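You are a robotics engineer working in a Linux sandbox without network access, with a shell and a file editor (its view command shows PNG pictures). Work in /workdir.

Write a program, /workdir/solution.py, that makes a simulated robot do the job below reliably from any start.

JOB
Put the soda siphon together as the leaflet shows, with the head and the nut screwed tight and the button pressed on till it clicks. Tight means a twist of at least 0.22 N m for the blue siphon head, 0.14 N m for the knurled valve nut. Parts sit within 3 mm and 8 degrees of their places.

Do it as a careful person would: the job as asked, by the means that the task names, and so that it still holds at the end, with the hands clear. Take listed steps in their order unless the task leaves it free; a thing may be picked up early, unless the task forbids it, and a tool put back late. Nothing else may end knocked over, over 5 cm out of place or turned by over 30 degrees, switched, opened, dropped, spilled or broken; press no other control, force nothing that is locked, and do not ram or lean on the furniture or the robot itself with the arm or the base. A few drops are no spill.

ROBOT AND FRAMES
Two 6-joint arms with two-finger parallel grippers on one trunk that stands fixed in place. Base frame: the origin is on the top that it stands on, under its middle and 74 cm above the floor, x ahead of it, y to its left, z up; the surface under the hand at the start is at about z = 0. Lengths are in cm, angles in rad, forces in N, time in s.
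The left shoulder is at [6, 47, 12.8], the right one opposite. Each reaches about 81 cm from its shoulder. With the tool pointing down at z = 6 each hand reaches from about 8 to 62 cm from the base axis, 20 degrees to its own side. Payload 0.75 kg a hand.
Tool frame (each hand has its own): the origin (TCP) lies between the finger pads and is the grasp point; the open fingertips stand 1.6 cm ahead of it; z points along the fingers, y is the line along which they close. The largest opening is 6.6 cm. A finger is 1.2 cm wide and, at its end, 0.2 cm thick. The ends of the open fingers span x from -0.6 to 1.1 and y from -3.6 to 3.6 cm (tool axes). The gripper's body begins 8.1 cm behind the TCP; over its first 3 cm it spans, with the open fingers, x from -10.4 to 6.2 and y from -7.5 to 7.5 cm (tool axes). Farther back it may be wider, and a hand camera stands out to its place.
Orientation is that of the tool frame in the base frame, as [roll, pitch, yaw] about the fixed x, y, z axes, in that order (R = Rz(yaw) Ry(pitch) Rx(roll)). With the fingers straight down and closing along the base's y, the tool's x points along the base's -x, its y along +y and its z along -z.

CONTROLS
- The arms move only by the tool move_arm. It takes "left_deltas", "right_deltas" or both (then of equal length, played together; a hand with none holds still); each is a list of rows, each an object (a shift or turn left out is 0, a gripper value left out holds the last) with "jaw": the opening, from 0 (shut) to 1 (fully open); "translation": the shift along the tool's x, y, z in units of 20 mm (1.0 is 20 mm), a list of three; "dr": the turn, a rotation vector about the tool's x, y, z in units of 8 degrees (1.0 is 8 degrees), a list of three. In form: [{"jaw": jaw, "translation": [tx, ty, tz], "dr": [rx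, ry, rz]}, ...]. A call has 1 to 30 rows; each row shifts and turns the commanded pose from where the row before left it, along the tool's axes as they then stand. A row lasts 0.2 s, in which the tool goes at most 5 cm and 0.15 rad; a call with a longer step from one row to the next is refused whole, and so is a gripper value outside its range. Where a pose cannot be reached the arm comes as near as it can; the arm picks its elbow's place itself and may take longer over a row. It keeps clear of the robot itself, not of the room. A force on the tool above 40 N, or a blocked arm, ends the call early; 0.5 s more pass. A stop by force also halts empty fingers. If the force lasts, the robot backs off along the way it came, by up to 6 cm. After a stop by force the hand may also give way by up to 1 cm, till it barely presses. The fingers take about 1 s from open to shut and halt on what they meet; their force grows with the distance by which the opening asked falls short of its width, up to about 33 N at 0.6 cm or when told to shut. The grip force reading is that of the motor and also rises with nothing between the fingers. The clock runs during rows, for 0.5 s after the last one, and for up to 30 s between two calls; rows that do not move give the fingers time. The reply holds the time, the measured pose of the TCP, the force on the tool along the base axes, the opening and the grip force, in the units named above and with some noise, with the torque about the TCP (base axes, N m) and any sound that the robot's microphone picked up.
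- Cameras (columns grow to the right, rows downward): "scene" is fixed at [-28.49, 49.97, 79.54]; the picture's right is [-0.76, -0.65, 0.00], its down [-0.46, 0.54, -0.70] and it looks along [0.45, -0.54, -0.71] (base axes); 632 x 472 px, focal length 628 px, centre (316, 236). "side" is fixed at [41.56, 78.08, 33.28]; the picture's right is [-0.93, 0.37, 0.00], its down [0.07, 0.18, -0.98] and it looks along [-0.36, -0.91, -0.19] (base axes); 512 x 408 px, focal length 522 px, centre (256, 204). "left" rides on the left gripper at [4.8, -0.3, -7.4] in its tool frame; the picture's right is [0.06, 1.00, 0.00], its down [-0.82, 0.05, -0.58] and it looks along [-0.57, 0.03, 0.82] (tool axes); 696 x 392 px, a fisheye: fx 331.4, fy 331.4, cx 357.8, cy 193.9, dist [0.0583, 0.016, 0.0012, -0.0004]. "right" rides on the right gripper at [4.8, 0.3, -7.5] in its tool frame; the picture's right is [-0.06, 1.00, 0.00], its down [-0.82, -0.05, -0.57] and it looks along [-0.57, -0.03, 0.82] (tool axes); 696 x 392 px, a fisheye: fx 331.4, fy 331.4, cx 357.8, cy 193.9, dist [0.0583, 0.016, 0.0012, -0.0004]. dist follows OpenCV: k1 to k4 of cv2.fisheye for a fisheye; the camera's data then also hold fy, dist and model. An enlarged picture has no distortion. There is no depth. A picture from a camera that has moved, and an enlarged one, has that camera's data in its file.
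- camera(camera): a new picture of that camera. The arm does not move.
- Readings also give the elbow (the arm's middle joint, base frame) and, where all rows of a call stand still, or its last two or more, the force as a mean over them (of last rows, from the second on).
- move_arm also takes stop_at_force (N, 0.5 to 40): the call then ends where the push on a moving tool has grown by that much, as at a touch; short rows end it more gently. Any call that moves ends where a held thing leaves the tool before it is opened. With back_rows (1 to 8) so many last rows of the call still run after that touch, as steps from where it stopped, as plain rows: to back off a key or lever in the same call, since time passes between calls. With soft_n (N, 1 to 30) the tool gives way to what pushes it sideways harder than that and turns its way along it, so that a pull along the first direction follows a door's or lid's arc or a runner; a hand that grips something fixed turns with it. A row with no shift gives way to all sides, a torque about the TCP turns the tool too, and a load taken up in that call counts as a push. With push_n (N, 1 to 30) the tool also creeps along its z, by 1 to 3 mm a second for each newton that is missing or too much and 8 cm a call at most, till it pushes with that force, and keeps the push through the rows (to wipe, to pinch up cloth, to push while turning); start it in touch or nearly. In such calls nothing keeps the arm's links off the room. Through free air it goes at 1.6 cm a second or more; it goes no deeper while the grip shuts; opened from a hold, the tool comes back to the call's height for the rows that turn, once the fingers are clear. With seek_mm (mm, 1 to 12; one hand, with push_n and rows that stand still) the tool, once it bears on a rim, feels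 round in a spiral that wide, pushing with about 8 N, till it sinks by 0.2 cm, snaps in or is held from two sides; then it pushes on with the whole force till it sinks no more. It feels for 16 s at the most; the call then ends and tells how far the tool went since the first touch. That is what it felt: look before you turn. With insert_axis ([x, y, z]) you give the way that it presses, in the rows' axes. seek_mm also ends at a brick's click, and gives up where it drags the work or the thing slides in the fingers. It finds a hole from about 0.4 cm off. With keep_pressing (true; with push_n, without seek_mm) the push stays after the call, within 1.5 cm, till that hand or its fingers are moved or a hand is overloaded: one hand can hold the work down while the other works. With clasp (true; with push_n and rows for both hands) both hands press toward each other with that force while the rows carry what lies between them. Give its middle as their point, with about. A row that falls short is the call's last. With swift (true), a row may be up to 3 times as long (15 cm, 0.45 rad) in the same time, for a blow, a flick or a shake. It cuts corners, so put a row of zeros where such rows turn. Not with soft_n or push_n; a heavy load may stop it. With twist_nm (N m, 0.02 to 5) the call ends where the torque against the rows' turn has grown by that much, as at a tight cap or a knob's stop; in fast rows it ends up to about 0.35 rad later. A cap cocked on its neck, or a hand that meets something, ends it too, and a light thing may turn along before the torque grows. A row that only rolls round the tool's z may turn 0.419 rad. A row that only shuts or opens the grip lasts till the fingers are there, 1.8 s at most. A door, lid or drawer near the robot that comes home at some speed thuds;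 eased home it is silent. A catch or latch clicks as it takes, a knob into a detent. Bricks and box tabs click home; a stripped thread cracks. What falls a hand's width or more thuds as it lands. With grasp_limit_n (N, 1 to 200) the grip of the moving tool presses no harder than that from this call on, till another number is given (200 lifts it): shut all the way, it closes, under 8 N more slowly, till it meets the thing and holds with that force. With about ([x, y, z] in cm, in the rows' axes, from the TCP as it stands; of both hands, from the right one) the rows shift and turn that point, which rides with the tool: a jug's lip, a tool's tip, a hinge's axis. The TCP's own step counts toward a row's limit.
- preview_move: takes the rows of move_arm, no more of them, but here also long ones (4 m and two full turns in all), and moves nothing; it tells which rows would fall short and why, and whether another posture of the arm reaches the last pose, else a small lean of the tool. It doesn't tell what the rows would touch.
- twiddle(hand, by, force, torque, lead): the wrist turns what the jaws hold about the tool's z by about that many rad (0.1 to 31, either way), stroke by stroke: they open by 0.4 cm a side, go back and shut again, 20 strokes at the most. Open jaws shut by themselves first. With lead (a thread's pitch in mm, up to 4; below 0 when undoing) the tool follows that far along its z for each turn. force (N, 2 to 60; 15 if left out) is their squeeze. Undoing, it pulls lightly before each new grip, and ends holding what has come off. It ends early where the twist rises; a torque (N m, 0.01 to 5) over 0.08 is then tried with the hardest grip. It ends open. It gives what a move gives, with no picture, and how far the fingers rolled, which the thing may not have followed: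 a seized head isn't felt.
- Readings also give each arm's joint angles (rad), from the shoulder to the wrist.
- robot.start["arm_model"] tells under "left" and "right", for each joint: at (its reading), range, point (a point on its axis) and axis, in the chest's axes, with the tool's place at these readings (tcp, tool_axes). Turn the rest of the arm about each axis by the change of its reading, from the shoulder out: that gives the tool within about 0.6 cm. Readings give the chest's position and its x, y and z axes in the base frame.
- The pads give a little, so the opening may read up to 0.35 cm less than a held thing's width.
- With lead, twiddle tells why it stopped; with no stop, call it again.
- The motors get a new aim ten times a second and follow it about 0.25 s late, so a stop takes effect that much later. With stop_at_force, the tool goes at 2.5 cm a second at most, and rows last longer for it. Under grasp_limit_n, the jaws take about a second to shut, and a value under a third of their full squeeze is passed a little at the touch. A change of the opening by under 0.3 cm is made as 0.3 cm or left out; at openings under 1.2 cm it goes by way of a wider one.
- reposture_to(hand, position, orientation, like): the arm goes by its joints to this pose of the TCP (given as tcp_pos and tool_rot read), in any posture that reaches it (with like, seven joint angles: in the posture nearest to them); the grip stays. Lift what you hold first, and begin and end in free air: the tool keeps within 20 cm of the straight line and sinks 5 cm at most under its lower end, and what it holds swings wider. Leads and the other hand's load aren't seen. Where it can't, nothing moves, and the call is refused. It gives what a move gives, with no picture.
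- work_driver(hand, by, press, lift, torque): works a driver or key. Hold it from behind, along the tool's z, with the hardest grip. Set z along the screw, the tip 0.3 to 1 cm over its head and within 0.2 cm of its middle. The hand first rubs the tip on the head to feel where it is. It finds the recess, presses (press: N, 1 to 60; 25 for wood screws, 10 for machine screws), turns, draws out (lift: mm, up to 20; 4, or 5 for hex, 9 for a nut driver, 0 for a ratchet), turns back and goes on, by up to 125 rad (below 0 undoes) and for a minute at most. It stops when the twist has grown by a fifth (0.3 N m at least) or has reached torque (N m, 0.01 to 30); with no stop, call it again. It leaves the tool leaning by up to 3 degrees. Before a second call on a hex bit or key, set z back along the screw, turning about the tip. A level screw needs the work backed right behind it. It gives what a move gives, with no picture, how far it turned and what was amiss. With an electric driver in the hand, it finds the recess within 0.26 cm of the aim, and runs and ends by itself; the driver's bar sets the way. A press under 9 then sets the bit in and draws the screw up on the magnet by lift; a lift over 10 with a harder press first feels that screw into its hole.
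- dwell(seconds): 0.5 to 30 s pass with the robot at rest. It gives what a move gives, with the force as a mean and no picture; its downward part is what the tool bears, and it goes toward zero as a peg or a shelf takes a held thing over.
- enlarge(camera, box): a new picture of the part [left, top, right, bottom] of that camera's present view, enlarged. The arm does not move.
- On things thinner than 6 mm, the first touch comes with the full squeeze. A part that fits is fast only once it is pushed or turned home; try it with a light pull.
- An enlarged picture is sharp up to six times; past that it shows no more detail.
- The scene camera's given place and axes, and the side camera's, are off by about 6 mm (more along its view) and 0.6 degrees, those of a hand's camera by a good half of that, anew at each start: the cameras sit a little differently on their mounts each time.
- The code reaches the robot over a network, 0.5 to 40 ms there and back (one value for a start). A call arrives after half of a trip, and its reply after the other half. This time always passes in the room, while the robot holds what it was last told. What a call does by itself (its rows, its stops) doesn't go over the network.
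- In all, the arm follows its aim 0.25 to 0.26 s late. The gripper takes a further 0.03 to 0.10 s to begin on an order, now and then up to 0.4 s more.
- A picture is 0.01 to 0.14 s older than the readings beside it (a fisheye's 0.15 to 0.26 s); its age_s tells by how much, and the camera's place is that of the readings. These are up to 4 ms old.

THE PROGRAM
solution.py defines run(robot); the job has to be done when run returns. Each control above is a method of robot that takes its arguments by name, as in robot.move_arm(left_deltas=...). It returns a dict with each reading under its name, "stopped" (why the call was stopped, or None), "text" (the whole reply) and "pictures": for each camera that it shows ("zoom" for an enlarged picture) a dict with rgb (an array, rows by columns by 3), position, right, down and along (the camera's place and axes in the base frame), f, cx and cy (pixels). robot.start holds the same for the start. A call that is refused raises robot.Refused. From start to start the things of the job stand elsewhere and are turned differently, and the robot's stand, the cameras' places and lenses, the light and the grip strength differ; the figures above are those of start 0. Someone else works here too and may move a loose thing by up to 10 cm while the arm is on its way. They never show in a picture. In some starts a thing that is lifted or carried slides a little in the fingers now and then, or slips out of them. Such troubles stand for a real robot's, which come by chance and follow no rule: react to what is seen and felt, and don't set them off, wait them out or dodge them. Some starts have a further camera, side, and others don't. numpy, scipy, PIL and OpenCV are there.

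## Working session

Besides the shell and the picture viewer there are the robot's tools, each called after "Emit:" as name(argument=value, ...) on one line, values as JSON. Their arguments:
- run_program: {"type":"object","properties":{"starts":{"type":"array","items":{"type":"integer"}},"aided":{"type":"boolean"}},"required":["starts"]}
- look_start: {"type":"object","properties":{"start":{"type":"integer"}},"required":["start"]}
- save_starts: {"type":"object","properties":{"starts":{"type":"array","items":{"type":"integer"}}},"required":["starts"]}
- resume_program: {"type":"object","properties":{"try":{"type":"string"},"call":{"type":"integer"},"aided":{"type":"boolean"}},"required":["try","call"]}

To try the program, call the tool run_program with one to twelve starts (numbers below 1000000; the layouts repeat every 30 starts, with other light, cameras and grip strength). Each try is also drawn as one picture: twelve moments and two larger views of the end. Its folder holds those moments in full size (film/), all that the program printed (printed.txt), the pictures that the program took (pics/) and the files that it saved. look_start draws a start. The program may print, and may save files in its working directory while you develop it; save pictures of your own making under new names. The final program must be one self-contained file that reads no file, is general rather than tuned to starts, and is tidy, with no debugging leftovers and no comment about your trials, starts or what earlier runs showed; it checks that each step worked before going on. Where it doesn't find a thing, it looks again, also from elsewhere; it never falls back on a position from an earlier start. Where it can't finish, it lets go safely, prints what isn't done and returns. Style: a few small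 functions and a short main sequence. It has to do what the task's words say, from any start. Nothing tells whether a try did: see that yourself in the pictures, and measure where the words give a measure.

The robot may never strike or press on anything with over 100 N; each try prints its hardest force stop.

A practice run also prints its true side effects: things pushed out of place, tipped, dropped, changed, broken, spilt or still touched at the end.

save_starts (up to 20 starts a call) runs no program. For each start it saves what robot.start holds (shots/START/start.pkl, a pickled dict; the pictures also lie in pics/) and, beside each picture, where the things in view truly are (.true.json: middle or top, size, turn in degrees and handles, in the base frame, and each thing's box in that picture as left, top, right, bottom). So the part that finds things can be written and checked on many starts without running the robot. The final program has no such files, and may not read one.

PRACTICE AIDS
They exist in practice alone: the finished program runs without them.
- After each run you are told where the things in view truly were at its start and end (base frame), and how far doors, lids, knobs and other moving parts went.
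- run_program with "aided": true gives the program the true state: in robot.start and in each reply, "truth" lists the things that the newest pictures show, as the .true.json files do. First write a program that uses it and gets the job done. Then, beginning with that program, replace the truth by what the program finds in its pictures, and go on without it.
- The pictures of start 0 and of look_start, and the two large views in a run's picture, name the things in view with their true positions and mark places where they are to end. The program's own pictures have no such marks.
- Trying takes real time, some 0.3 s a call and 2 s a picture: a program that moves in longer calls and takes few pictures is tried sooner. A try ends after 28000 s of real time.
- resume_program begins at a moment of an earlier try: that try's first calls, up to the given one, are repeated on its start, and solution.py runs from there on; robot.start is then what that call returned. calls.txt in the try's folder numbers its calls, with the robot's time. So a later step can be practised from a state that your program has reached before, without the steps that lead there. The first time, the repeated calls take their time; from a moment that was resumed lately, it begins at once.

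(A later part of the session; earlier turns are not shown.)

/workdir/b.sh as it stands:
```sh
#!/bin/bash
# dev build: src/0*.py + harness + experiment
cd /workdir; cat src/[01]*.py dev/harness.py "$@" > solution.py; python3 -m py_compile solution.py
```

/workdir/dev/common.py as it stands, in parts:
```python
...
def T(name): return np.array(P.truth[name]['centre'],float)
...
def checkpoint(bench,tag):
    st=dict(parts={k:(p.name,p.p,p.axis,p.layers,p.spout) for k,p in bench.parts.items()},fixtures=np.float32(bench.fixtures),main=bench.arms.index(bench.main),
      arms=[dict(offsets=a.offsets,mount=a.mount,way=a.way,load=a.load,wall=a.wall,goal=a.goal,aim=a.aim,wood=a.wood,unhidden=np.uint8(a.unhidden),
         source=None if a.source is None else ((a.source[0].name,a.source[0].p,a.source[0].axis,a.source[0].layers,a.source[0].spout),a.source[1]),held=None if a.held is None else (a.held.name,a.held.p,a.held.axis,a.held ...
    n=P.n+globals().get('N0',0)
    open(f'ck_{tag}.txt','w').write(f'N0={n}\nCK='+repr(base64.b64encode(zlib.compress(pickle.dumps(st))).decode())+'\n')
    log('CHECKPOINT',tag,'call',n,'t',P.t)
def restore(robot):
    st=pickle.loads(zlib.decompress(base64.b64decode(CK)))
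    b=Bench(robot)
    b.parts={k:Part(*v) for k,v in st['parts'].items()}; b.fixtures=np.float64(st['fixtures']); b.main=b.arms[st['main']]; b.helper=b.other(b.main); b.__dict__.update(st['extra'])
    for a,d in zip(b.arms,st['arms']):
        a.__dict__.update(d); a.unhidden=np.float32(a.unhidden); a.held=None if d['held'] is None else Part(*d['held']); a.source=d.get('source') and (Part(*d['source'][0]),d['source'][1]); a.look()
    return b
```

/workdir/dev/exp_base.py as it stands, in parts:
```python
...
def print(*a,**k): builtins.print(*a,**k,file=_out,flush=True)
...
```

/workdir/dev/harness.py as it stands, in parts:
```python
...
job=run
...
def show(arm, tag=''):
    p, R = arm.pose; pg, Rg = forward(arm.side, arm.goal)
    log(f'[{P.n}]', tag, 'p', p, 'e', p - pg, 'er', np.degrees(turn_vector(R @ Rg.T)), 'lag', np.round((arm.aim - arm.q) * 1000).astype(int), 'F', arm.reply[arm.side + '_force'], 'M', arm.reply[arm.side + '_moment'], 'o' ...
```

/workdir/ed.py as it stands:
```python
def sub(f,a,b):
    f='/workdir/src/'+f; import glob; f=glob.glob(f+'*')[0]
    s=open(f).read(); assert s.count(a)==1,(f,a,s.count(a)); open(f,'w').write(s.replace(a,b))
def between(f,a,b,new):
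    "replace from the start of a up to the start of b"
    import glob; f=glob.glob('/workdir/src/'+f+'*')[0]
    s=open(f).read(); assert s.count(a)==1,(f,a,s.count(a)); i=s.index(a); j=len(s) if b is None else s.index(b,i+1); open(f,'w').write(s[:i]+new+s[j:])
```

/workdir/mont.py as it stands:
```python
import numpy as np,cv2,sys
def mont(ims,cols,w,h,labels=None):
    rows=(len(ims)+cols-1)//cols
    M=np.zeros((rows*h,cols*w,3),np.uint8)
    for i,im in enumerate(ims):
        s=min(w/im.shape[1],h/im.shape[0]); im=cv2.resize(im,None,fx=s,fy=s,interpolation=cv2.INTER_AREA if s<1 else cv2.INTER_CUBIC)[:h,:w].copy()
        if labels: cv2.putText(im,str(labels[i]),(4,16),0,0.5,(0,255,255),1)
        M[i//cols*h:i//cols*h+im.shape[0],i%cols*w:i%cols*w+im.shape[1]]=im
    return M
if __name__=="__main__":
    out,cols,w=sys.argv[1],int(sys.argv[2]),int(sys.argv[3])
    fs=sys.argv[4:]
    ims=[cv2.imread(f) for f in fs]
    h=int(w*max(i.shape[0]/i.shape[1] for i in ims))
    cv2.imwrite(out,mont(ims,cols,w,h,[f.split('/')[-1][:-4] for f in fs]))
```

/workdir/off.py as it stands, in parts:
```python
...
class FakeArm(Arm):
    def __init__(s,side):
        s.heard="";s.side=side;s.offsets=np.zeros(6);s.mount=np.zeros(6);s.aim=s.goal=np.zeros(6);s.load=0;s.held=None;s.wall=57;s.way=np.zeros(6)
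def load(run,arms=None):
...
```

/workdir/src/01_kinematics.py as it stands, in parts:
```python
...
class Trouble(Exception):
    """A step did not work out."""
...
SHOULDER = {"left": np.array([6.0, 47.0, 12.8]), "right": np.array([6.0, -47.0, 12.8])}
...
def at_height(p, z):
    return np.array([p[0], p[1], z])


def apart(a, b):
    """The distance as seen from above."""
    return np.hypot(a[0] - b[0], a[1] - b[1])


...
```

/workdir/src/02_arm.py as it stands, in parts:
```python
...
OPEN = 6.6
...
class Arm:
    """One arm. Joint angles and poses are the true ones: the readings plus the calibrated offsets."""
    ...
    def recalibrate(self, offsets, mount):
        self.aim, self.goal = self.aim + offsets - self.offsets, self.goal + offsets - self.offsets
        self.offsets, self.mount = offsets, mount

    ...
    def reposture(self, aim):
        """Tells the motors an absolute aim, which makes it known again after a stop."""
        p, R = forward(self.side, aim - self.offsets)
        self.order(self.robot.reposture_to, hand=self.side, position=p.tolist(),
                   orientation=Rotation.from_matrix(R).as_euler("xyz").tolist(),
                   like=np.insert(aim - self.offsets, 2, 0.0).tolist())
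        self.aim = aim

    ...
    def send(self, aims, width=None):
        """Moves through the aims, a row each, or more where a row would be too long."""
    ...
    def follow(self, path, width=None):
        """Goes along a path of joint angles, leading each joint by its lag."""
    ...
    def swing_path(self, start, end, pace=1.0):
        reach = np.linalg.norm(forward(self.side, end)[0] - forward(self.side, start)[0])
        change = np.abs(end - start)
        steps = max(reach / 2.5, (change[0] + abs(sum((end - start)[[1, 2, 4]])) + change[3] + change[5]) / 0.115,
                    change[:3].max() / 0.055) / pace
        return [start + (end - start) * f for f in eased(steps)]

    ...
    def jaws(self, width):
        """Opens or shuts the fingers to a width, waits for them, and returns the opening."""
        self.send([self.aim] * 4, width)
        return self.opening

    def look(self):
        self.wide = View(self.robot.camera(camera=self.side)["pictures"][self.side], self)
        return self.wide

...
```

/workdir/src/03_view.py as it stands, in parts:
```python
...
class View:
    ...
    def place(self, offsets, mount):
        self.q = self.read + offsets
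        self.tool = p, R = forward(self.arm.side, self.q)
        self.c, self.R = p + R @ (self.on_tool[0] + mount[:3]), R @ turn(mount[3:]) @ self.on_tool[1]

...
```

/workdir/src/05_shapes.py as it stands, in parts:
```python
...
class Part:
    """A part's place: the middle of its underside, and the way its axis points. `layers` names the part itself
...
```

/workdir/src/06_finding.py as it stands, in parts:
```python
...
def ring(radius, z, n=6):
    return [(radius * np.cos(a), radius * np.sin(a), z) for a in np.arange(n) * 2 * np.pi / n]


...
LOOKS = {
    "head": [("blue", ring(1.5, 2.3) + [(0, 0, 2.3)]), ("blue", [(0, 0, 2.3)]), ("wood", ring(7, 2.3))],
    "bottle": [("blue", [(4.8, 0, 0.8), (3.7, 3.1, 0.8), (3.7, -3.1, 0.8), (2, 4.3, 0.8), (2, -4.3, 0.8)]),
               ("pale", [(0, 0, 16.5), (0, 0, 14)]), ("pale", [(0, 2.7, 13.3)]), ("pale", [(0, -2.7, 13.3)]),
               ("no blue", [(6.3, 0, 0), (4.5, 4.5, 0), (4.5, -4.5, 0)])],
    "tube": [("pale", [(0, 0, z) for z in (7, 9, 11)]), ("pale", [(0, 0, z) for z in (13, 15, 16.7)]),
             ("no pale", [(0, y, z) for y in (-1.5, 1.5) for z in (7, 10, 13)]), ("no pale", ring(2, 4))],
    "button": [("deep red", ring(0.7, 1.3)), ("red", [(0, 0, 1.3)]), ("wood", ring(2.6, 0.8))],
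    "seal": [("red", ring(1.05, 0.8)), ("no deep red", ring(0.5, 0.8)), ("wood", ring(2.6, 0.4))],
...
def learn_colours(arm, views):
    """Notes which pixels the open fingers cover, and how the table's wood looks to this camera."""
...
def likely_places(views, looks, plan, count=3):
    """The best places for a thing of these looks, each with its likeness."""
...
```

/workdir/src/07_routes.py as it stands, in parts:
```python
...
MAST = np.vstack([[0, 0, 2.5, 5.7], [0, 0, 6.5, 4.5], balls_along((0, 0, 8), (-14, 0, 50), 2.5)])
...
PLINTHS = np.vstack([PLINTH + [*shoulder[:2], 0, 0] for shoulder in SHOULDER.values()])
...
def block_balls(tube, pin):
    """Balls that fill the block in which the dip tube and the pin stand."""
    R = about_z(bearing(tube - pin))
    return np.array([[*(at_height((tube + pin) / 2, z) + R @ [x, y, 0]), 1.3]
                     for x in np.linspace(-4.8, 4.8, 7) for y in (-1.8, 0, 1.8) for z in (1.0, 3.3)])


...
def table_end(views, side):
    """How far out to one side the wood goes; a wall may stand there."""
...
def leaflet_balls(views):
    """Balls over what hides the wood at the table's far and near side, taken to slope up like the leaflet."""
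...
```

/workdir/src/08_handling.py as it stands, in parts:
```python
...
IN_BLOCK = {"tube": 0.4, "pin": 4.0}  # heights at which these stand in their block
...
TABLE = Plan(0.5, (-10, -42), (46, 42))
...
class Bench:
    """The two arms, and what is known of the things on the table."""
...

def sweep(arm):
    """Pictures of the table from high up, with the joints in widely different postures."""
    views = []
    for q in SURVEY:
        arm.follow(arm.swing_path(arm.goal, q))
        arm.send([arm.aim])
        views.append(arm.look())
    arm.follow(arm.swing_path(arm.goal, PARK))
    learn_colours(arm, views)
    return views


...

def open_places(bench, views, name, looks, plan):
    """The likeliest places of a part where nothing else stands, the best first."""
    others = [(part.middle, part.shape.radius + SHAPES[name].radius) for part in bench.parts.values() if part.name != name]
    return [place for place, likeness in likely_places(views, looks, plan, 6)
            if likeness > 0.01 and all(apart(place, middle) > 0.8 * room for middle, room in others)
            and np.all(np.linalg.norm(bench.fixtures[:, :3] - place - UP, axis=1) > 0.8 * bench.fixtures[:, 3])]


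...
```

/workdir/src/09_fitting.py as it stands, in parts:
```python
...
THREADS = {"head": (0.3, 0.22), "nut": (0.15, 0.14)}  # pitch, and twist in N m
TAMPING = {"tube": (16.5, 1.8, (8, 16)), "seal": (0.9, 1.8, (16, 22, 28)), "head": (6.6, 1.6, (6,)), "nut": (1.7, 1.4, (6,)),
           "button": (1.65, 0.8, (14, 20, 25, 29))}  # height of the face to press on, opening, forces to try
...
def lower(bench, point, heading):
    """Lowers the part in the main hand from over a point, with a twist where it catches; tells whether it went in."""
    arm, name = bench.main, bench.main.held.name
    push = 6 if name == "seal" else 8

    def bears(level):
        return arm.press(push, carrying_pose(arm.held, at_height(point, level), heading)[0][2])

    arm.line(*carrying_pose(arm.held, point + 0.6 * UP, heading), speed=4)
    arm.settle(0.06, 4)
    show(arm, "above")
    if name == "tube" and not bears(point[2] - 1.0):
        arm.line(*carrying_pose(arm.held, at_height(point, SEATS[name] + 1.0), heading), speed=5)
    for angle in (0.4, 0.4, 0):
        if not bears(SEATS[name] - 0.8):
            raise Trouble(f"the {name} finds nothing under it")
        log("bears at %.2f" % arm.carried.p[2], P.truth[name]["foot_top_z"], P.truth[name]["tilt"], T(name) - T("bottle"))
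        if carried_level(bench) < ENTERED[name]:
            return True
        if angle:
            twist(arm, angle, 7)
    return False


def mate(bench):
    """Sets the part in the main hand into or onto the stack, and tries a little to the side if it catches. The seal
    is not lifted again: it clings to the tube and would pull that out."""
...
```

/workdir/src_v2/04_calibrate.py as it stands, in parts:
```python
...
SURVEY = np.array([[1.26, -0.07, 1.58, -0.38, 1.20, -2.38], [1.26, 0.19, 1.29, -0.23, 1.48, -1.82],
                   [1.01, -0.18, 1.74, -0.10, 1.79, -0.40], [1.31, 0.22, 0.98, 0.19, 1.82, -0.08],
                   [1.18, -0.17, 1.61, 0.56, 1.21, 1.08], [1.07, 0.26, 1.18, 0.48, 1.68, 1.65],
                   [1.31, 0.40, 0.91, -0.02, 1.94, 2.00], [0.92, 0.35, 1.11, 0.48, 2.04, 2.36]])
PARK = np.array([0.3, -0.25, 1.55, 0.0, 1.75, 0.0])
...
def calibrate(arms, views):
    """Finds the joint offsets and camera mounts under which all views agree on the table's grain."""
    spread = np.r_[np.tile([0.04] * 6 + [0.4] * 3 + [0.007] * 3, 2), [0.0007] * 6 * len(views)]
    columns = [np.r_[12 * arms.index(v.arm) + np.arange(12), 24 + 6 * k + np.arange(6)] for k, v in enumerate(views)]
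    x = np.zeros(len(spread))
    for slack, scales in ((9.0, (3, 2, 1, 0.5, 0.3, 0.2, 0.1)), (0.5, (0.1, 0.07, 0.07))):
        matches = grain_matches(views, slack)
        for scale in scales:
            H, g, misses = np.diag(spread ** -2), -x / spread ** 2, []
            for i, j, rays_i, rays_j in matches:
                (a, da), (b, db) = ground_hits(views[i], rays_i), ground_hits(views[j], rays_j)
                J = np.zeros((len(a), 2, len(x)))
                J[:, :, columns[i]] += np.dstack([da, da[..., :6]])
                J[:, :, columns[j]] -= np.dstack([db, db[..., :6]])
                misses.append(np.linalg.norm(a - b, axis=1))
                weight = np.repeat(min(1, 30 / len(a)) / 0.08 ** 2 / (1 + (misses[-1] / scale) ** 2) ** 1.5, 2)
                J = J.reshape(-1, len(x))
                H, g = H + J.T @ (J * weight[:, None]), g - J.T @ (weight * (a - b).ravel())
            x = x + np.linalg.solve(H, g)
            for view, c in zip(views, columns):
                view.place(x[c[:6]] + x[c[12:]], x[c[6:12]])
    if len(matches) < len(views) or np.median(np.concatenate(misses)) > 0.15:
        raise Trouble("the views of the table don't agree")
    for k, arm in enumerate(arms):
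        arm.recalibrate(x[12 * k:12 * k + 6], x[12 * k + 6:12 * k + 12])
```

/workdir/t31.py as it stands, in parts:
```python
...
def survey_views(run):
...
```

```bash
cd /workdir && python3 - <<'E'
from ed import *
sub('09','"tube": (16.5, 1.8, (8, 16))','"tube": (16.4, 1.8, (8, 16))')
between('06','    "tube": [("pale", [(0, 0, z) for z in (7, 9, 11)])','    "button":','''    "tube": [("bright", ring(0.9, 16.9)), ("pale", ring(0.9, 16.9)), ("no bright", ring(2.8, 16.5, 8)),
             ("pale", [(0, 0, z) for z in range(5, 16, 2)]), ("no pale", ring(2, 4))],
''')
between('08','def sweep(arm):','def open_places','''def sweep(arm, aside):
    """Pictures of the table from high up, with the joints in widely different postures."""
    views = []
    for q in SURVEY + [aside, 0, 0, 0, 0, 0]:
        arm.follow(arm.swing_path(arm.goal, q))
        arm.send([arm.aim])
        views.append(arm.look())
    arm.follow(arm.swing_path(arm.goal, PARK))
    learn_colours(arm, views)
    return views


def locate(bench, views):
    """Notes roughly where all things are; tells whether the views show them all."""
    bench.parts, bench.fixtures = {}, np.vstack([MAST, PLINTHS, leaflet_balls(views)])
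    for name, looks in LOOKS.items():
        places = [place for place in open_places(bench, views, name, looks, TABLE)
                  if name != "pin" or apart(place, bench.parts["tube"].p) < 8.5]
        if not places:
            return False
        bench.parts[name] = Part(name, at_height(places[0], IN_BLOCK.get(name, 0.0)))
    bench.fixtures = np.vstack([bench.fixtures, block_balls(bench.parts["tube"].p, bench.parts["pin"].p)])
    return True


def survey(bench):
    """Calibrates both arms, finds all things roughly, and makes the arm nearer to the dip tube the main one."""
    views = []
    for arm in bench.arms:
        arm.reposture(arm.aim)
        arm.follow(arm.swing_path(arm.goal, PARK))
    for aside in (0.0, -0.12, -0.24):
        views += [view for arm in bench.arms for view in sweep(arm, aside)]
        if calibrate(bench.arms, views) and locate(bench, views):
            bench.main, bench.helper = sorted(bench.arms, key=lambda arm: apart(SHOULDER[arm.side], bench.parts["tube"].p))
            bench.main.wall, bench.helper.wall = np.inf, table_end(views, bench.helper.side)
            return
    raise Trouble("the things on the table can't be made out")


''')
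sub('04','''    """Finds the joint offsets and camera mounts under which all views agree on the table's grain."""''','''    """Finds the joint offsets and camera mounts under which all views agree on the table's grain; False if they don't."""''')
sub('04','''    x = np.zeros(len(spread))
''','''    x = np.zeros(len(spread))
    for view in views:
        view.place(0, np.zeros(6))
''')
sub('04','''        raise Trouble("the views of the table don't agree")
    for k, arm in enumerate(arms):
        arm.recalibrate(x[12 * k:12 * k + 6], x[12 * k + 6:12 * k + 12])
''','''        return False
    for k, arm in enumerate(arms):
        arm.recalibrate(x[12 * k:12 * k + 6], x[12 * k + 6:12 * k + 12])
    return True
''')
E
sed -i 's/wood=a.wood,/wood=a.wood,wood_blue=a.wood_blue,/' dev/common.py
sed -i "s/a.__dict__.update(d); a.unhidden/a.wood_blue=75; a.__dict__.update(d); a.unhidden/" dev/common.py
sed -i 's/s.heard="";/s.heard="";s.wood_blue=75;/' off.py
cat > t36.py <<'E'
# locate() on all surveys, with margins after filtering
from t31 import *
def one(run):
    got=survey_views(run)
    if not got: return ''
    views,truth=got;s=os.path.basename(run)[4:].ljust(9);b=Bench.__new__(Bench)
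    import builtins
    rec={};orig=likely_places
    def lp(views,looks,plan,n):
        r=orig(views,looks,plan,n);rec['last']=r;return r
    g=locate.__globals__;g['likely_places']=lp;op=g['open_places']
    def op2(bench,views,name,looks,plan):
        r=op(bench,views,name,looks,plan);c=np.array(truth[name]['centre']);tol=4 if name=='head' else 2.5
        k=[(p,v) for p,v in rec['last'] if any(p is q for q in r) and (name!='pin' or apart(p,bench.parts['tube'].p)<8.5)]
        rec[name]=(max([v for p,v in k if apart(p,c)<tol]+[0]),max([v for p,v in k if apart(p,c)>=tol]+[0]));return r
    g['open_places']=op2
    ok=locate(b,views);g['likely_places']=orig;g['open_places']=op
    for n in LOOKS: s+=' %s %.2f/%.2f%s'%(n[:3],*rec[n],'!' if rec[n][0]<1.3*rec[n][1] else ' ')
    return s+('' if ok else ' FAIL')
if __name__=='__main__':
    with mp.Pool(2) as pool:
        for s in pool.imap(one,sorted(sum([glob.glob('runs/'+a) for a in sys.argv[1:]],[]))):
            if s: print(s)
E
OMP_NUM_THREADS=1 timeout 560 python3 t36.py '02[5-8]_*' '03*'
```

```text
start64   hea 0.75/0.18  bot 0.34/0.16  tub 0.37/0.12  but 0.72/0.07  sea 0.63/0.03  pin 0.73/0.00  nut 0.64/0.37 
start65   hea 0.91/0.22  bot 0.40/0.06  tub 0.45/0.15  but 0.59/0.04  sea 0.74/0.01  pin 0.72/0.00  nut 0.80/0.39 
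start66   hea 0.81/0.07  bot 0.23/0.16  tub 0.27/0.16  but 0.50/0.02  sea 0.73/0.00  pin 0.69/0.00  nut 0.78/0.40 
start67   hea 0.90/0.12  bot 0.20/0.03  tub 0.24/0.14  but 0.72/0.41  sea 0.26/0.03  pin 0.75/0.00  nut 0.77/0.42 
start68   hea 0.89/0.06  bot 0.28/0.04  tub 0.36/0.12  but 0.33/0.19  sea 0.45/0.00  pin 0.67/0.00  nut 0.78/0.43 
start69   hea 0.87/0.04  bot 0.21/0.19! tub 0.26/0.13  but 0.37/0.05  sea 0.73/0.00  pin 0.64/0.05  nut 0.85/0.51 
start70   hea 0.81/0.06  bot 0.25/0.09  tub 0.42/0.16  but 0.67/0.05  sea 0.73/0.00  pin 0.67/0.00  nut 0.77/0.39 
start71   hea 0.82/0.03  bot 0.17/0.10  tub 0.26/0.12  but 0.62/0.11  sea 0.62/0.00  pin 0.71/0.00  nut 0.79/0.42 
start72   hea 0.91/0.10  bot 0.27/0.03  tub 0.27/0.16  but 0.47/0.00  sea 0.10/0.00  pin 0.73/0.00  nut 0.79/0.44 
start73   hea 0.91/0.10  bot 0.27/0.00  tub 0.41/0.16  but 0.63/0.04  sea 0.74/0.04  pin 0.65/0.00  nut 0.77/0.44 
start74   hea 0.90/0.04  bot 0.24/0.02  tub 0.44/0.12  but 0.41/0.08  sea 0.56/0.01  pin 0.58/0.00  nut 0.78/0.38 
start86   hea 0.72/0.16  bot 0.31/0.10  tub 0.40/0.11  but 0.37/0.04  sea 0.75/0.01  pin 0.59/0.00  nut 0.81/0.47 
start75   hea 0.87/0.19  bot 0.34/0.06  tub 0.28/0.15  but 0.62/0.04  sea 0.72/0.02  pin 0.63/0.00  nut 0.77/0.39 
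start76   hea 0.86/0.28  bot 0.14/0.04  tub 0.40/0.11  but 0.47/0.03  sea 0.57/0.18  pin 0.68/0.00  nut 0.70/0.42 
start77   hea 0.92/0.11  bot 0.15/0.14! tub 0.35/0.14  but 0.58/0.11  sea 0.54/0.01  pin 0.66/0.00  nut 0.78/0.52 
start79   hea 0.79/0.09  bot 0.12/0.05  tub 0.39/0.14  but 0.16/0.01  sea 0.39/0.00  pin 0.54/0.00  nut 0.59/0.45 
start80   hea 0.91/0.07  bot 0.19/0.05  tub 0.24/0.11  but 0.57/0.02  sea 0.23/0.00  pin 0.62/0.17  nut 0.70/0.43 
start82   hea 0.91/0.24  bot 0.47/0.11  tub 0.41/0.12  but 0.72/0.04  sea 0.76/0.00  pin 0.72/0.03  nut 0.65/0.36 
start100  hea 0.81/0.07  bot 0.27/0.10  tub 0.40/0.13  but 0.80/0.04  sea 0.70/0.00  pin 0.68/0.00  nut 0.77/0.42 
start81   hea 0.88/0.15  bot 0.18/0.05  tub 0.19/0.10  but 0.07/0.03  sea 0.69/0.12  pin 0.57/0.00  nut 0.69/0.43 
start83   hea 0.72/0.41  bot 0.28/0.18  tub 0.28/0.12  but 0.38/0.23  sea 0.53/0.01  pin 0.72/0.00  nut 0.79/0.53 
start84   hea 0.87/0.17  bot 0.27/0.03  tub 0.29/0.15  but 0.75/0.12  sea 0.70/0.00  pin 0.68/0.00  nut 0.81/0.51 
start85   hea 0.91/0.21  bot 0.25/0.03  tub 0.26/0.15  but 0.17/0.05  sea 0.65/0.01  pin 0.73/0.00  nut 0.79/0.40 
start87   hea 0.92/0.31  bot 0.40/0.07  tub 0.41/0.13  but 0.69/0.10  sea 0.65/0.05  pin 0.66/0.00  nut 0.83/0.46 
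start88   hea 0.93/0.16  bot 0.33/0.07  tub 0.31/0.11  but 0.48/0.00  sea 0.73/0.01  pin 0.73/0.00  nut 0.84/0.42 
start89   hea 0.80/0.48  bot 0.25/0.04  tub 0.31/0.12  but 0.64/0.00  sea 0.56/0.02  pin 0.64/0.00  nut 0.57/0.41 
start90   hea 0.90/0.13  bot 0.11/0.04  tub 0.32/0.14  but 0.67/0.05  sea 0.70/0.04  pin 0.72/0.00  nut 0.73/0.45 
start91   hea 0.87/0.24  bot 0.41/0.06  tub 0.32/0.12  but 0.52/0.14  sea 0.64/0.00  pin 0.74/0.00  nut 0.82/0.43 
start92   hea 0.87/0.09  bot 0.21/0.01  tub 0.32/0.11  but 0.51/0.08  sea 0.37/0.02  pin 0.76/0.00  nut 0.75/0.41 
start93   hea 0.86/0.29  bot 0.29/0.05  tub 0.47/0.13  but 0.64/0.04  sea 0.71/0.05  pin 0.66/0.00  nut 0.72/0.49 
```

```bash
cd /workdir && cat > t35.py <<'E'
from t31 import *
L=LOOKS['bottle']
V={
'old':L,
'A':[("blue",[(4.8,0,0.8)]),("blue",[(3.7,3.1,0.8),(2,4.3,0.8)]),("blue",[(3.7,-3.1,0.8),(2,-4.3,0.8)]),L[1],L[4]],
'B':[("blue",[(4.8,0,0.8),(3.7,3.1,0.8),(2,4.3,0.8)]),("blue",[(4.8,0,0.8),(3.7,-3.1,0.8),(2,-4.3,0.8)]),L[1],L[2],L[3],L[4]],
'C':[("blue",[(4.3,2,0.8),(3.3,3.4,0.8),(2,4.3,0.8)]),("blue",[(4.3,-2,0.8),(3.3,-3.4,0.8),(2,-4.3,0.8)]),("pale",[(0,0,16.5),(0,0,14),(0,2.7,13.3),(0,-2.7,13.3)]),L[4]],
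}
def one(run):
    got=survey_views(run)
    if not got: return ''
    views,truth=got;s=os.path.basename(run)[4:].ljust(9);c=np.array(truth['bottle']['centre']);h=np.array(truth['head']['centre'])
    for k,looks in V.items():
        pl=[(p,v) for p,v in likely_places(views,looks,TABLE,6) if apart(p,h)>5.5]
        g=max([v for p,v in pl if apart(p,c)<2.5]+[0]);b,bp=max([(v,tuple(p[:2])) for p,v in pl if apart(p,c)>=2.5]+[(0,(0,0))])
        s+=' %s %.2f/%.2f%s'%(k,g,b,'!' if g<1.5*b else ' ')
        if k=='old': s+='(%2d %2d)'%(apart(bp,h),apart(bp,c))
    return s
if __name__=='__main__':
    with mp.Pool(2) as pool:
        for s in pool.imap(one,sorted(glob.glob('runs/02[5-8]_*')+glob.glob('runs/03*'))):
            if s: print(s)
E
OMP_NUM_THREADS=1 timeout 560 python3 t35.py
```

```text
start64   old 0.34/0.16 ( 6 51) A 0.09/0.05  B 0.17/0.09  C 0.17/0.10 
start65   old 0.40/0.06 (28  3) A 0.17/0.00  B 0.26/0.00  C 0.28/0.00 
start66   old 0.23/0.08 ( 7 57) A 0.03/0.02! B 0.09/0.04  C 0.11/0.06 
start67   old 0.20/0.03 (18 35) A 0.02/0.00  B 0.07/0.00  C 0.05/0.01 
start68   old 0.28/0.04 (28 28) A 0.04/0.00  B 0.12/0.00  C 0.10/0.00 
start69   old 0.21/0.19!( 7 26) A 0.02/0.02! B 0.08/0.07! C 0.07/0.04 
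start70   old 0.25/0.05 ( 6 22) A 0.04/0.00  B 0.11/0.01  C 0.12/0.03 
start71   old 0.17/0.10 ( 6 33) A 0.01/0.03! B 0.05/0.05! C 0.04/0.09!
start72   old 0.27/0.03 (33 46) A 0.05/0.00  B 0.13/0.00  C 0.14/0.01 
start73   old 0.27/0.01 (28  3) A 0.05/0.02  B 0.13/0.00  C 0.14/0.03 
start74   old 0.24/0.02 (30 38) A 0.03/0.00  B 0.09/0.00  C 0.09/0.00 
start86   old 0.31/0.10 ( 7 59) A 0.08/0.02  B 0.16/0.05  C 0.17/0.07 
start75   old 0.34/0.06 ( 9 50) A 0.12/0.03  B 0.21/0.02  C 0.20/0.05 
start76   old 0.14/0.04 (37 17) A 0.01/0.02! B 0.03/0.01  C 0.04/0.04!
start77   old 0.15/0.11!( 5 26) A 0.01/0.00! B 0.04/0.01  C 0.03/0.04!
start79   old 0.12/0.05 (22 26) A 0.00/0.00  B 0.02/0.01  C 0.02/0.00 
start80   old 0.19/0.05 (24 40) A 0.02/0.00  B 0.08/0.01  C 0.07/0.01 
start82   old 0.47/0.11 (17  2) A 0.32/0.00  B 0.36/0.02  C 0.43/0.01 
start100  old 0.27/0.05 ( 8 19) A 0.04/0.01  B 0.12/0.02  C 0.10/0.03 
start81   old 0.18/0.05 (45  3) A 0.06/0.01  B 0.08/0.01  C 0.14/0.01 
start83   old 0.28/0.18 ( 5 23) A 0.04/0.02  B 0.13/0.03  C 0.16/0.02 
start84   old 0.27/0.03 (39 33) A 0.07/0.00  B 0.14/0.00  C 0.14/0.01 
start85   old 0.25/0.03 (29  4) A 0.20/0.01  B 0.17/0.01  C 0.28/0.03 
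start87   old 0.40/0.07 (35  7) A 0.19/0.02  B 0.27/0.02  C 0.31/0.05 
start88   old 0.33/0.07 ( 5 37) A 0.09/0.00  B 0.20/0.02  C 0.19/0.02 
start89   old 0.25/0.04 ( 6 23) A 0.05/0.01  B 0.11/0.01  C 0.12/0.02 
start90   old 0.11/0.04 (36 35) A 0.00/0.01! B 0.02/0.00  C 0.02/0.03!
start91   old 0.41/0.06 (15  2) A 0.23/0.01  B 0.30/0.01  C 0.33/0.01 
start92   old 0.21/0.01 (14  3) A 0.02/0.00  B 0.08/0.00  C 0.09/0.00 
start93   old 0.29/0.05 ( 7 37) A 0.05/0.00  B 0.13/0.02  C 0.16/0.03 
```

```bash
cd /workdir && python3 - <<'E'
from ed import *
sub('08','''                  if name != "pin" or apart(place, bench.parts["tube"].p) < 8.5]
''','''                  if (name != "pin" or apart(place, bench.parts["tube"].p) < 8.5)
                  and (name != "bottle" or apart(place, bench.parts["head"].p) > 8.0)]
''')
sub('08','''    """Notes roughly where all things are; tells whether the views show them all."""''','''    """Notes roughly where all things are; tells whether the views show them all. The pin shares a block with the
    tube, and blue right by the head is not the bottle's foot."""''')
E
python3 - <<'E'
import pickle,re
for s in ('83','88','89','90'):
    out=open(f'/workdir/runs/030_start{s}/out.txt').read().split('\n')
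    i=[k for k,l in enumerate(out) if l.startswith('TROUBLE')][0]
    print('==',s);print('\n'.join(l[:170] for l in out[i-4:i+9]))
E
```

```text
== 83
find bottle 89 [11.08 12.62  0.  ] [(0.78, 0.0)]
found bottle [11.08 12.09 -0.05] [0. 0. 1.] 0.78 terr [ 0.58 -0.11 -0.1 ] tilt 0
move bottle left (np.float64(-1.426282714569059), 0) [ 6.5 16.5 17.2] [-1.55 30.5  17.2   0.    0.  ]
pick bottle 92 left -1.43 0 [11.98 12.69 -0.05] [0.9 0.6 0. ] 0.11 terr [-6.72 -1.91 -0.1 ] tilt 0
TROUBLE 92 the bottle is no longer where it was {'bottle': ([18.7, 14.6, 8.8], 0), 'tube': ([21.0, 32.2, 9.2], 0), 'seal': ([31.8, 20.5, 0.5], 0), 'pin': ([21.0, 25.8, 6.
find bottle 96 [11.08 12.09  0.  ] [(0.1, 0.0)]
find bottle 97 [18.68 14.49  0.  ] [(0.77, 0.0)]
found bottle [19.32 14.57  0.  ] [0. 0. 1.] 0.77 terr [ 0.62 -0.03 -0.05] tilt 0
move bottle left (np.float64(-1.1809867457705634), 0) [ 8.  18.  17.2] [-1.5  29.07 17.2   0.    0.  ]
pick bottle 100 left -1.18 0 [19.27 14.62 -0.01] [-0.06  0.05 -0.01] 0.79 terr [ 0.57  0.02 -0.06] tilt 0
pick bottle 103 left -1.18 0 [19.26 14.62  0.01] [-0.06  0.06  0.  ] 0.76 terr [ 0.56  0.02 -0.04] tilt 0
[104] at grip p [19.35 14.64 17.18] e [ 0.09  0.02 -0.02] er [0.04 0.   0.27] lag [-1 -3  2  3 -6 -6] F [0.7, -2.8, 6.4] M [0.48, 0.07, -0.01] o 6.6 0.2
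[105] gripped p [19.33 14.62 17.15] e [ 0.06 -0.   -0.06] er [-0.09  0.32  0.28] lag [ 1 -3  1 -3 -4 -2] F [-1.5, -3.7, 8.8] M [0.6, -0.1, -0.03] o 3.21 33.5
== 88
[262] put p [13.66 -0.26  2.79] e [-0.08 -0.    0.31] er [0.13 0.05 0.17] lag [ 2 -1  1  3 -7 -5] F [0.1, -3.3, 8.7] M [-0.28, 0.31, 0.29] o 4.71 32.9
find head 270 [13.2  -0.16  0.  ] [(0.62, 0.0), (0.29, 1.8), (0.27, 1.8)]
found head [14.66 -0.55  0.03] [0. 0. 1.] 0.62 terr [1.66 1.45 0.03] tilt 0
pick head 273 left -1.86 0 [14.7  -0.48  0.03] [ 0.05  0.07 -0.  ] 0.06 terr [ 1.2  -7.68  0.03] tilt 0
TROUBLE 273 the head is no longer where it was {'bottle': ([1.9, 19.7, 8.8], 0), 'tube': ([1.9, 19.7, 10.3], 0), 'seal': ([1.9, 19.8, 18.4], 0), 'pin': ([21.0, 25.8, 6.4]
CHECKPOINT head1 call 273 t 446.9
find head 277 [14.66 -0.55  0.  ] [(0.31, 1.9), (0.2, 1.8), (0.19, 1.8)]
find head 278 [15.86  6.25  0.  ] [(0.36, 1.8), (0.35, 1.9), (0.27, 1.8)]
find head 282 [14.66 -0.55  0.  ] [(0.17, 1.8), (0.16, 1.8), (0.14, 1.8)]
find head 283 [15.86  8.65  0.  ] [(0.6, 0.0), (0.31, 1.8), (0.28, 1.8)]
found head [15.15  8.54  0.01] [0. 0. 1.] 0.6 terr [1.65 1.34 0.01] tilt 0
pick head 286 left -1.97 0 [15.12  8.5   0.03] [-0.04 -0.04  0.02] 0.64 terr [1.62 1.3  0.03] tilt 0
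pick head 289 left -1.97 0 [15.14  8.53  0.02] [-0.01 -0.01  0.01] 0.69 terr [1.64 1.33 0.02] tilt 0
== 89
find nut 375 [ -4.5 -24.    0. ] [(0.64, 0.0), (0.4, 1.6), (0.37, 3.1)]
found nut [ -4.86 -24.24  -0.01] [0. 0. 1.] 0.64 terr [ 0.24 -0.14 -0.06] tilt 0
move nut right (np.float64(2.0160658148887647), 0) [12.5 -0.   2.1] [ 1.43 47.45  2.1  -0.5   0.  ]
pick nut 378 right 2.02 0 [ -5.57 -24.11  -0.01] [-0.71  0.13  0.  ] 0.09 terr [-2.87  5.99 -0.06] tilt 0
TROUBLE 378 the nut is no longer where it was {'bottle': ([1.4, 16.5, 8.8], 0), 'tube': ([1.4, 16.6, 10.3], 0), 'seal': ([1.4, 16.6, 18.3], 0), 'pin': ([1.4, 16.5, 22.5],
CHECKPOINT nut1 call 378 t 614.8
find nut 382 [ -4.86 -24.24   0.  ] [(0.16, 1.6), (0.13, 1.6), (0.11, 1.6)]
find nut 383 [-12.86 -21.04   0.  ] [(0.23, 1.6), (0.23, 1.6), (0.22, 1.6)]
find nut 384 [-13.66 -29.04   0.  ] [(0.24, 1.6), (0.23, 1.6), (0.2, 1.6)]
find nut 388 [ -4.86 -24.24   0.  ] [(0.16, 1.6), (0.14, 1.6), (0.13, 1.6)]
find nut 389 [ -2.46 -30.24   0.  ] [(0.71, 0.0), (0.4, 3.1), (0.36, 1.6)]
found nut [ -2.46 -30.28  -0.  ] [0. 0. 1.] 0.71 terr [ 0.24 -0.18 -0.05] tilt 0
move nut right (np.float64(1.4109754262191858), 0) [12.5 -0.   2.1] [ 1.43 47.45  2.1  -0.5   0.  ]
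== 90
[415] put p [23.29  2.91  2.46] e [ 0.02 -0.22  0.32] er [-0.36 -0.17  0.  ] lag [ 2 -3 -9  3 -7 -6] F [-5.8, 14.1, 4.1] M [0.31, 0.26, -0.11] o 3.09 24.1
find nut 422 [23.19  2.84  0.  ] [(0.65, 0.0), (0.38, 3.1), (0.36, 1.6)]
found nut [22.94  2.68 -0.  ] [0. 0. 1.] 0.65 terr [ 0.34 -0.12 -0.05] tilt 0
pick nut 425 left -1.21 0 [21.89  2.59  0.  ] [-1.05 -0.09  0.  ] 0.09 terr [-7.61  0.49 -0.05] tilt 0
TROUBLE 425 the nut is no longer where it was {'bottle': ([13.2, 14.0, 8.8], 0), 'tube': ([13.1, 14.0, 10.3], 0), 'seal': ([13.1, 14.1, 18.3], 0), 'pin': ([13.2, 14.0, 22
CHECKPOINT nut1 call 425 t 702.9
find nut 429 [22.94  2.68  0.  ] [(0.42, 1.6), (0.35, 1.6), (0.32, 1.6)]
find nut 430 [29.74  2.28  0.  ] [(0.71, 0.0), (0.42, 3.1), (0.36, 1.6)]
found nut [29.8   2.06 -0.  ] [0. 0. 1.] 0.71 terr [ 0.3  -0.04 -0.05] tilt 0
pick nut 433 left -3.13 0 [29.76  2.13 -0.03] [-0.03  0.07 -0.03] 0.62 terr [ 0.26  0.03 -0.08] tilt 0
pick nut 436 left -3.13 0 [29.81  2.15 -0.01] [ 0.01  0.1  -0.  ] 0.59 terr [ 0.31  0.05 -0.06] tilt 0
[438] at grip p [29.86  2.17  2.07] e [ 0.04  0.02 -0.03] er [-0.05 -0.03  0.18] lag [  4  -4 -15   2   6   1] F [-8.0, 15.3, -0.1] M [-0.23, -0.27, -0.05] o 6.59 0.0
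[439] gripped p [29.82  2.09  2.03] e [ 0.   -0.06 -0.07] er [-0.    0.15  0.18] lag [  3  -8 -10   0   3   2] F [-2.2, 5.8, 4.4] M [0.19, 0.21, -0.02] o 3.12 23.9
```

```bash
cd /workdir && for f in runs/02[2-8]_*/out.txt; do grep -B3 "STOPPED" $f | grep -E "lifted|STOPPED" | sed "s|^|${f:5:11} |" | cut -c1-150; done | head -40; python3 - <<'E'
# in-hand shifts seen by measure_held (slides)
import glob,re,numpy as np
for f in sorted(glob.glob('/workdir/runs/0[23][0689]_*/out.txt')):
    for l in open(f):
        m=re.match(r'held (\w+) \d+ \[(.*?)\] \[(.*?)\] was \[(.*?)\] \[(.*?)\] ([\d.]+) ([\d.]+)',l)
        if m:
            p,a,p0,a0=(np.array(m.group(k).split(),float) for k in (2,3,4,5))
            if (np.linalg.norm(p-p0)>0.45 or np.linalg.norm(a-a0)>0.08 or max(float(m.group(6)),float(m.group(7)))<0.55) and m.group(1)!='seal': print(f[14:26],l.strip()[:150])
E
```

```text
022_start62 [465] STOPPED stopped in row 7 (right hand): the force on the tool passed its limit at 40 N (the readings are from after the stop); the co
025_start66 [189] STOPPED stopped in row 1 (right hand): the held thing left the tool; the commanded pose is now the measured one
025_start67 [168] STOPPED stopped in row 2 (left hand): the held thing left the tool; the commanded pose is now the measured one
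025_start67 [195] STOPPED stopped in row 4 (left hand): the held thing left the tool; the commanded pose is now the measured one
025_start68 [147] STOPPED stopped in row 2 (left hand): the held thing left the tool; the commanded pose is now the measured one
025_start68 [174] STOPPED stopped in row 3 (left hand): the held thing left the tool; the commanded pose is now the measured one
025_start68 [247] STOPPED stopped in row 7 (right hand): the held thing left the tool; the commanded pose is now the measured one
025_start68 [317] lifted p [20.95 -2.09  5.06] e [ 0.05  0.07 -0.27] er [ 0.29  0.03 -0.  ] lag [ -3 -48 -17   4   6  -3] F [-0.8, 1.3, -9.2] M [-0.41
025_start68 [318] STOPPED stopped in row 6 (left hand): the held thing left the tool; the commanded pose is now the measured one
026_start70 [106] lifted p [ 10.49 -12.05  20.98] e [-0.15 -0.22  0.46] er [-0.6  -0.13 -0.17] lag [  0 -31   9   5 -17  -3] F [-1.1, 34.3, -17.8] M [
026_start70 [107] STOPPED stopped in row 3 (left hand): the force on the tool passed its limit at 40 N (the readings are from after the stop); the com
026_start70 [109] STOPPED stopped in row 2 (left hand): the force on the tool passed its limit at 40 N (the readings are from after the stop); the com
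026_start70 [112] STOPPED stopped (left hand): the force on the tool passed its limit at 40 N (the readings are from after the stop); the commanded po
026_start86 [77] lifted p [ 6.23 24.69 20.  ] e [ 0.15 -0.11  0.02] er [ 0.09  0.12 -0.1 ] lag [  5 -30 -19   1   3   7] F [-0.1, -1.9, -15.4] M [-0.3
026_start86 [78] STOPPED stopped in row 7 (left hand): the held thing left the tool; the commanded pose is now the measured one
028_start82/ held nut 529 [0.01 0.02 2.25] [-0.11  0.   -0.99] was [-0.06 -0.    2.11] [ 0.  0. -1.] 0.6 0.6 terr [-0.48 -0.25 -0.11] tilt 7
030_start83/ held head 265 [0.02 0.11 4.1 ] [-0.02 -0.   -1.  ] was [ 0.05 -0.    2.54] [-0.  0. -1.] 0.25 0.62 terr [ 0.27 -1.7   0.16] tilt 2
```

```bash
cd /workdir && cat > dev/drop.py <<'E'
DROP={'tube','seal','pin','nut','button'}
_pick=pick;_follow=Arm.follow;cut=[]
def pick(bench,arm,name,heading,lean):
    _pick(bench,arm,name,heading,lean)
    if name in DROP: DROP.remove(name);cut.append(name)
def follow(self,path,width=None):
    if cut and self.held is not None and len(path)>8:
        name=cut.pop();_follow(self,path[:7]);show(self,'DROP '+name);self.jaws(OPEN);self.jaws(0);self.look()
        raise Trouble('dropped '+name)
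    _follow(self,path,width)
Arm.follow=follow
def experiment(robot):
    if round(T('bottle')[0]*10)%2 if 'bottle' in P.truth else 1: DROP.remove('tube')
    job(robot)
E
./b.sh dev/common.py dev/drop.py
```

```text
(no output)
```

Emit:
run_program(starts=[81,94,95,96,97,98], aided=true)

```text
start 81: the program ran to its end; ended at 746 s after 485 calls; force stops 0; side effects: none; picture: runs/031_start81/film.png
truly, at the start (base frame, cm): steel siphon bottle middle [0.7, 27.3, 8.8], turned 58.0 degrees; dip tube middle [16.0, 32.2, 9.2], turned -90.0 degrees; red neck seal middle [24.8, 2.3, 0.5], turned 12.0 degrees; brass valve pin middle [16.0, 25.8, 6.4], turned -90.0 degrees; blue siphon head middle [15.1, -13.8, 1.6], turned 97.0 degrees; knurled valve nut middle [23.1, 9.0, 0.9], turned 78.0 degrees; red thumb button middle [7.3, -7.4, 0.8], turned -132.0 degrees; leaflet middle [44.8, 17.2, 13.3], turned -89.0 degrees
truly, at the end (base frame, cm): steel siphon bottle middle [2.9, 21.4, 8.8], turned -94.0 degrees; dip tube middle [2.9, 21.3, 10.3], turned 98.0 degrees; red neck seal middle [2.9, 21.2, 18.3], turned -177.0 degrees; brass valve pin middle [15.9, 34.2, 4.6], turned 163.0 degrees; blue siphon head middle [1.9, 19.9, 19.3], turned -124.0 degrees; knurled valve nut middle [23.1, 9.0, 0.9], turned 78.0 degrees; red thumb button middle [7.3, -7.4, 0.8], turned -132.0 degrees; leaflet middle [44.8, 17.2, 13.3], turned -89.0 degrees
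the seal is no longer where it was
dropped seal
dropped pin
neither arm has room to move the pin
neither arm has room to move the pin
neither arm has room to move the pin
neither arm has room to move the pin
neither arm has room to move the pin
neither arm has room to move the pin
neither arm has room to move the pin
Not done: pin, nut, button

start 94: the program ran to its end; ended at 242 s after 145 calls; force stops 0; side effects: none; picture: runs/031_start94/film.png
truly, at the start (base frame, cm): steel siphon bottle middle [25.4, 13.7, 8.8], turned -96.0 degrees; dip tube middle [16.0, 22.2, 9.2], turned -90.0 degrees; red neck seal middle [3.7, 9.8, 0.5], turned -59.0 degrees; brass valve pin middle [16.0, 15.8, 6.4], turned -90.0 degrees; blue siphon head middle [8.2, -27.7, 1.6], turned 131.0 degrees; knurled valve nut middle [-1.8, -32.0, 0.9], turned 92.0 degrees; red thumb button middle [19.3, -15.8, 0.8], turned 110.0 degrees; leaflet middle [43.5, 5.8, 13.3], turned -88.0 degrees
truly, at the end (base frame, cm): steel siphon bottle middle [26.1, 25.2, 8.8], turned -73.0 degrees; dip tube middle [19.7, 25.7, 1.0], turned -176.0 degrees; red neck seal middle [3.7, 9.8, 0.5], turned -59.0 degrees; brass valve pin middle [16.0, 15.8, 6.4], turned -90.0 degrees; blue siphon head middle [8.2, -27.7, 1.6], turned 131.0 degrees; knurled valve nut middle [-1.8, -32.0, 0.9], turned 92.0 degrees; red thumb button middle [19.3, -15.8, 0.8], turned 110.0 degrees; leaflet middle [43.5, 5.8, 13.3], turned -88.0 degrees
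dropped tube
neither arm has room to move the tube
neither arm has room to move the tube
neither arm has room to move the tube
neither arm has room to move the tube
neither arm has room to move the tube
neither arm has room to move the tube
neither arm has room to move the tube
Not done: tube, seal, head, pin, nut, button

start 95: the program ran to its end; ended at 800 s after 499 calls; force stops 0; side effects: none; picture: runs/031_start95/film.png
truly, at the start (base frame, cm): steel siphon bottle middle [19.3, 28.7, 8.8], turned 120.0 degrees; dip tube middle [9.0, -22.2, 9.2], turned 90.0 degrees; red neck seal middle [21.8, -14.8, 0.5], turned 107.0 degrees; brass valve pin middle [9.0, -15.8, 6.4], turned 90.0 degrees; blue siphon head middle [15.7, -2.3, 1.6], turned 130.0 degrees; knurled valve nut middle [11.7, 6.1, 0.9], turned 12.0 degrees; red thumb button middle [32.6, 25.7, 0.8], turned 175.0 degrees
truly, at the end (base frame, cm): steel siphon bottle middle [27.6, -25.6, 8.8], turned 81.0 degrees; dip tube middle [27.5, -25.6, 10.3], turned 70.0 degrees; red neck seal middle [27.5, -25.6, 18.3], turned 118.0 degrees; brass valve pin middle [27.6, -25.6, 22.5], turned 103.0 degrees; blue siphon head middle [29.3, -25.0, 19.3], turned 20.0 degrees; knurled valve nut middle [8.6, 3.6, 0.9], turned 101.0 degrees; red thumb button middle [32.6, 25.7, 0.8], turned 175.0 degrees
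dropped seal
dropped pin
dropped nut
neither arm has room to move the nut
neither arm has room to move the nut
neither arm has room to move the nut
neither arm has room to move the nut
neither arm has room to move the nut
neither arm has room to move the nut
neither arm has room to move the nut
Not done: nut, button

start 96: the program ran to its end; ended at 774 s after 497 calls; force stops 0; side effects: none; picture: runs/031_start96/film.png
truly, at the start (base frame, cm): steel siphon bottle middle [27.7, 14.1, 8.8], turned 117.0 degrees; dip tube middle [21.0, 32.2, 9.2], turned -90.0 degrees; red neck seal middle [15.1, 4.5, 0.5], turned 116.0 degrees; brass valve pin middle [21.0, 25.8, 6.4], turned -90.0 degrees; blue siphon head middle [5.1, -30.7, 1.6], turned -55.0 degrees; knurled valve nut middle [15.7, -0.8, 0.9], turned 3.0 degrees; red thumb button middle [14.8, -17.8, 0.8], turned -6.0 degrees; leaflet middle [49.9, 1.4, 13.3], turned -92.0 degrees
truly, at the end (base frame, cm): steel siphon bottle middle [7.7, 18.0, 8.8], turned 72.0 degrees; dip tube middle [7.7, 17.9, 10.3], turned -126.0 degrees; red neck seal middle [7.7, 18.0, 18.3], turned 8.0 degrees; brass valve pin middle [7.7, 17.9, 22.5], turned -123.0 degrees; blue siphon head middle [8.5, 19.6, 19.3], turned 65.0 degrees; knurled valve nut middle [23.9, 4.7, 0.9], turned -138.0 degrees; red thumb button middle [14.8, -17.8, 0.8], turned -6.0 degrees
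dropped seal
dropped pin
dropped nut
neither arm has room to move the nut
neither arm has room to move the nut
neither arm has room to move the nut
neither arm has room to move the nut
neither arm has room to move the nut
neither arm has room to move the nut
neither arm has room to move the nut
Not done: nut, button

start 97: the program ran to its end; ended at 2390 s after 1410 calls; force stops 0; side effects: none; picture: runs/031_start97/film.png
truly, at the start (base frame, cm): steel siphon bottle middle [15.4, 7.6, 8.8], turned -5.0 degrees; dip tube middle [21.0, 32.2, 9.2], turned -90.0 degrees; red neck seal middle [37.7, 24.3, 0.5], turned 114.0 degrees; brass valve pin middle [21.0, 25.8, 6.4], turned -90.0 degrees; blue siphon head middle [25.9, -15.0, 1.6], turned 93.0 degrees; knurled valve nut middle [3.0, -12.9, 0.9], turned 53.0 degrees; red thumb button middle [21.1, -30.7, 0.8], turned -64.0 degrees; leaflet middle [45.1, -1.9, 13.3], turned -86.0 degrees
truly, at the end (base frame, cm): steel siphon bottle middle [5.5, 17.1, 8.8], turned -35.0 degrees; dip tube middle [5.5, 17.1, 10.3], turned -96.0 degrees; red neck seal middle [5.5, 17.2, 18.3], turned -92.0 degrees; brass valve pin middle [22.5, 2.9, 0.6], turned 21.0 degrees; blue siphon head middle [7.2, 17.8, 19.3], turned 23.0 degrees; knurled valve nut middle [3.0, -12.9, 0.9], turned 53.0 degrees; red thumb button middle [21.1, -30.7, 0.8], turned -64.0 degrees; leaflet middle [45.1, -1.9, 13.3], turned -86.0 degrees
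dropped tube
the fingers missed the seal
dropped seal
the fingers missed the seal
dropped pin
the pin can't be brought to the main arm
the pin can't be brought to the main arm
the pin can't be brought to the main arm
the pin can't be brought to the main arm
the pin can't be brought to the main arm
the pin can't be brought to the main arm
the pin can't be brought to the main arm
Not done: pin, nut, button

start 98: the program ran to its end; ended at 381 s after 223 calls; force stops 0; side effects: sif tube is still touched; picture: runs/031_start98/film.png
truly, at the start (base frame, cm): steel siphon bottle middle [28.2, 10.4, 8.8], turned 70.0 degrees; dip tube middle [21.0, 32.2, 9.2], turned -90.0 degrees; red neck seal middle [35.0, 26.5, 0.5], turned -48.0 degrees; brass valve pin middle [21.0, 25.8, 6.4], turned -90.0 degrees; blue siphon head middle [17.8, -19.2, 1.6], turned -41.0 degrees; knurled valve nut middle [32.5, -1.9, 0.9], turned 45.0 degrees; red thumb button middle [9.7, 3.4, 0.8], turned -66.0 degrees; leaflet middle [47.6, 1.6, 13.3], turned -89.0 degrees
truly, at the end (base frame, cm): steel siphon bottle middle [7.5, 17.8, 8.8], turned 42.0 degrees; dip tube middle [6.3, 17.1, 26.3], turned -123.0 degrees; red neck seal middle [35.0, 26.5, 0.5], turned -48.0 degrees; brass valve pin middle [21.0, 25.8, 6.4], turned -90.0 degrees; blue siphon head middle [17.8, -19.2, 1.6], turned -41.0 degrees; knurled valve nut middle [32.5, -1.9, 0.9], turned 45.0 degrees; red thumb button middle [9.7, 3.4, 0.8], turned -66.0 degrees
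dropped tube
the left arm can't reach [ 6.8 17.2 35.1]
the left arm can't reach [ 6.8 17.2 37.5]
the left arm can't reach [ 6.8 17.2 37.5]
the left arm can't reach [ 6.8 17.2 37.5]
the left arm can't reach [ 6.8 17.2 37.5]
the left arm can't reach [ 6.8 17.2 37.5]
the left arm can't reach [ 6.8 17.2 37.5]
the left arm can't reach [ 6.8 17.2 37.5]
Not done: tube, seal, head, pin, nut, button
```

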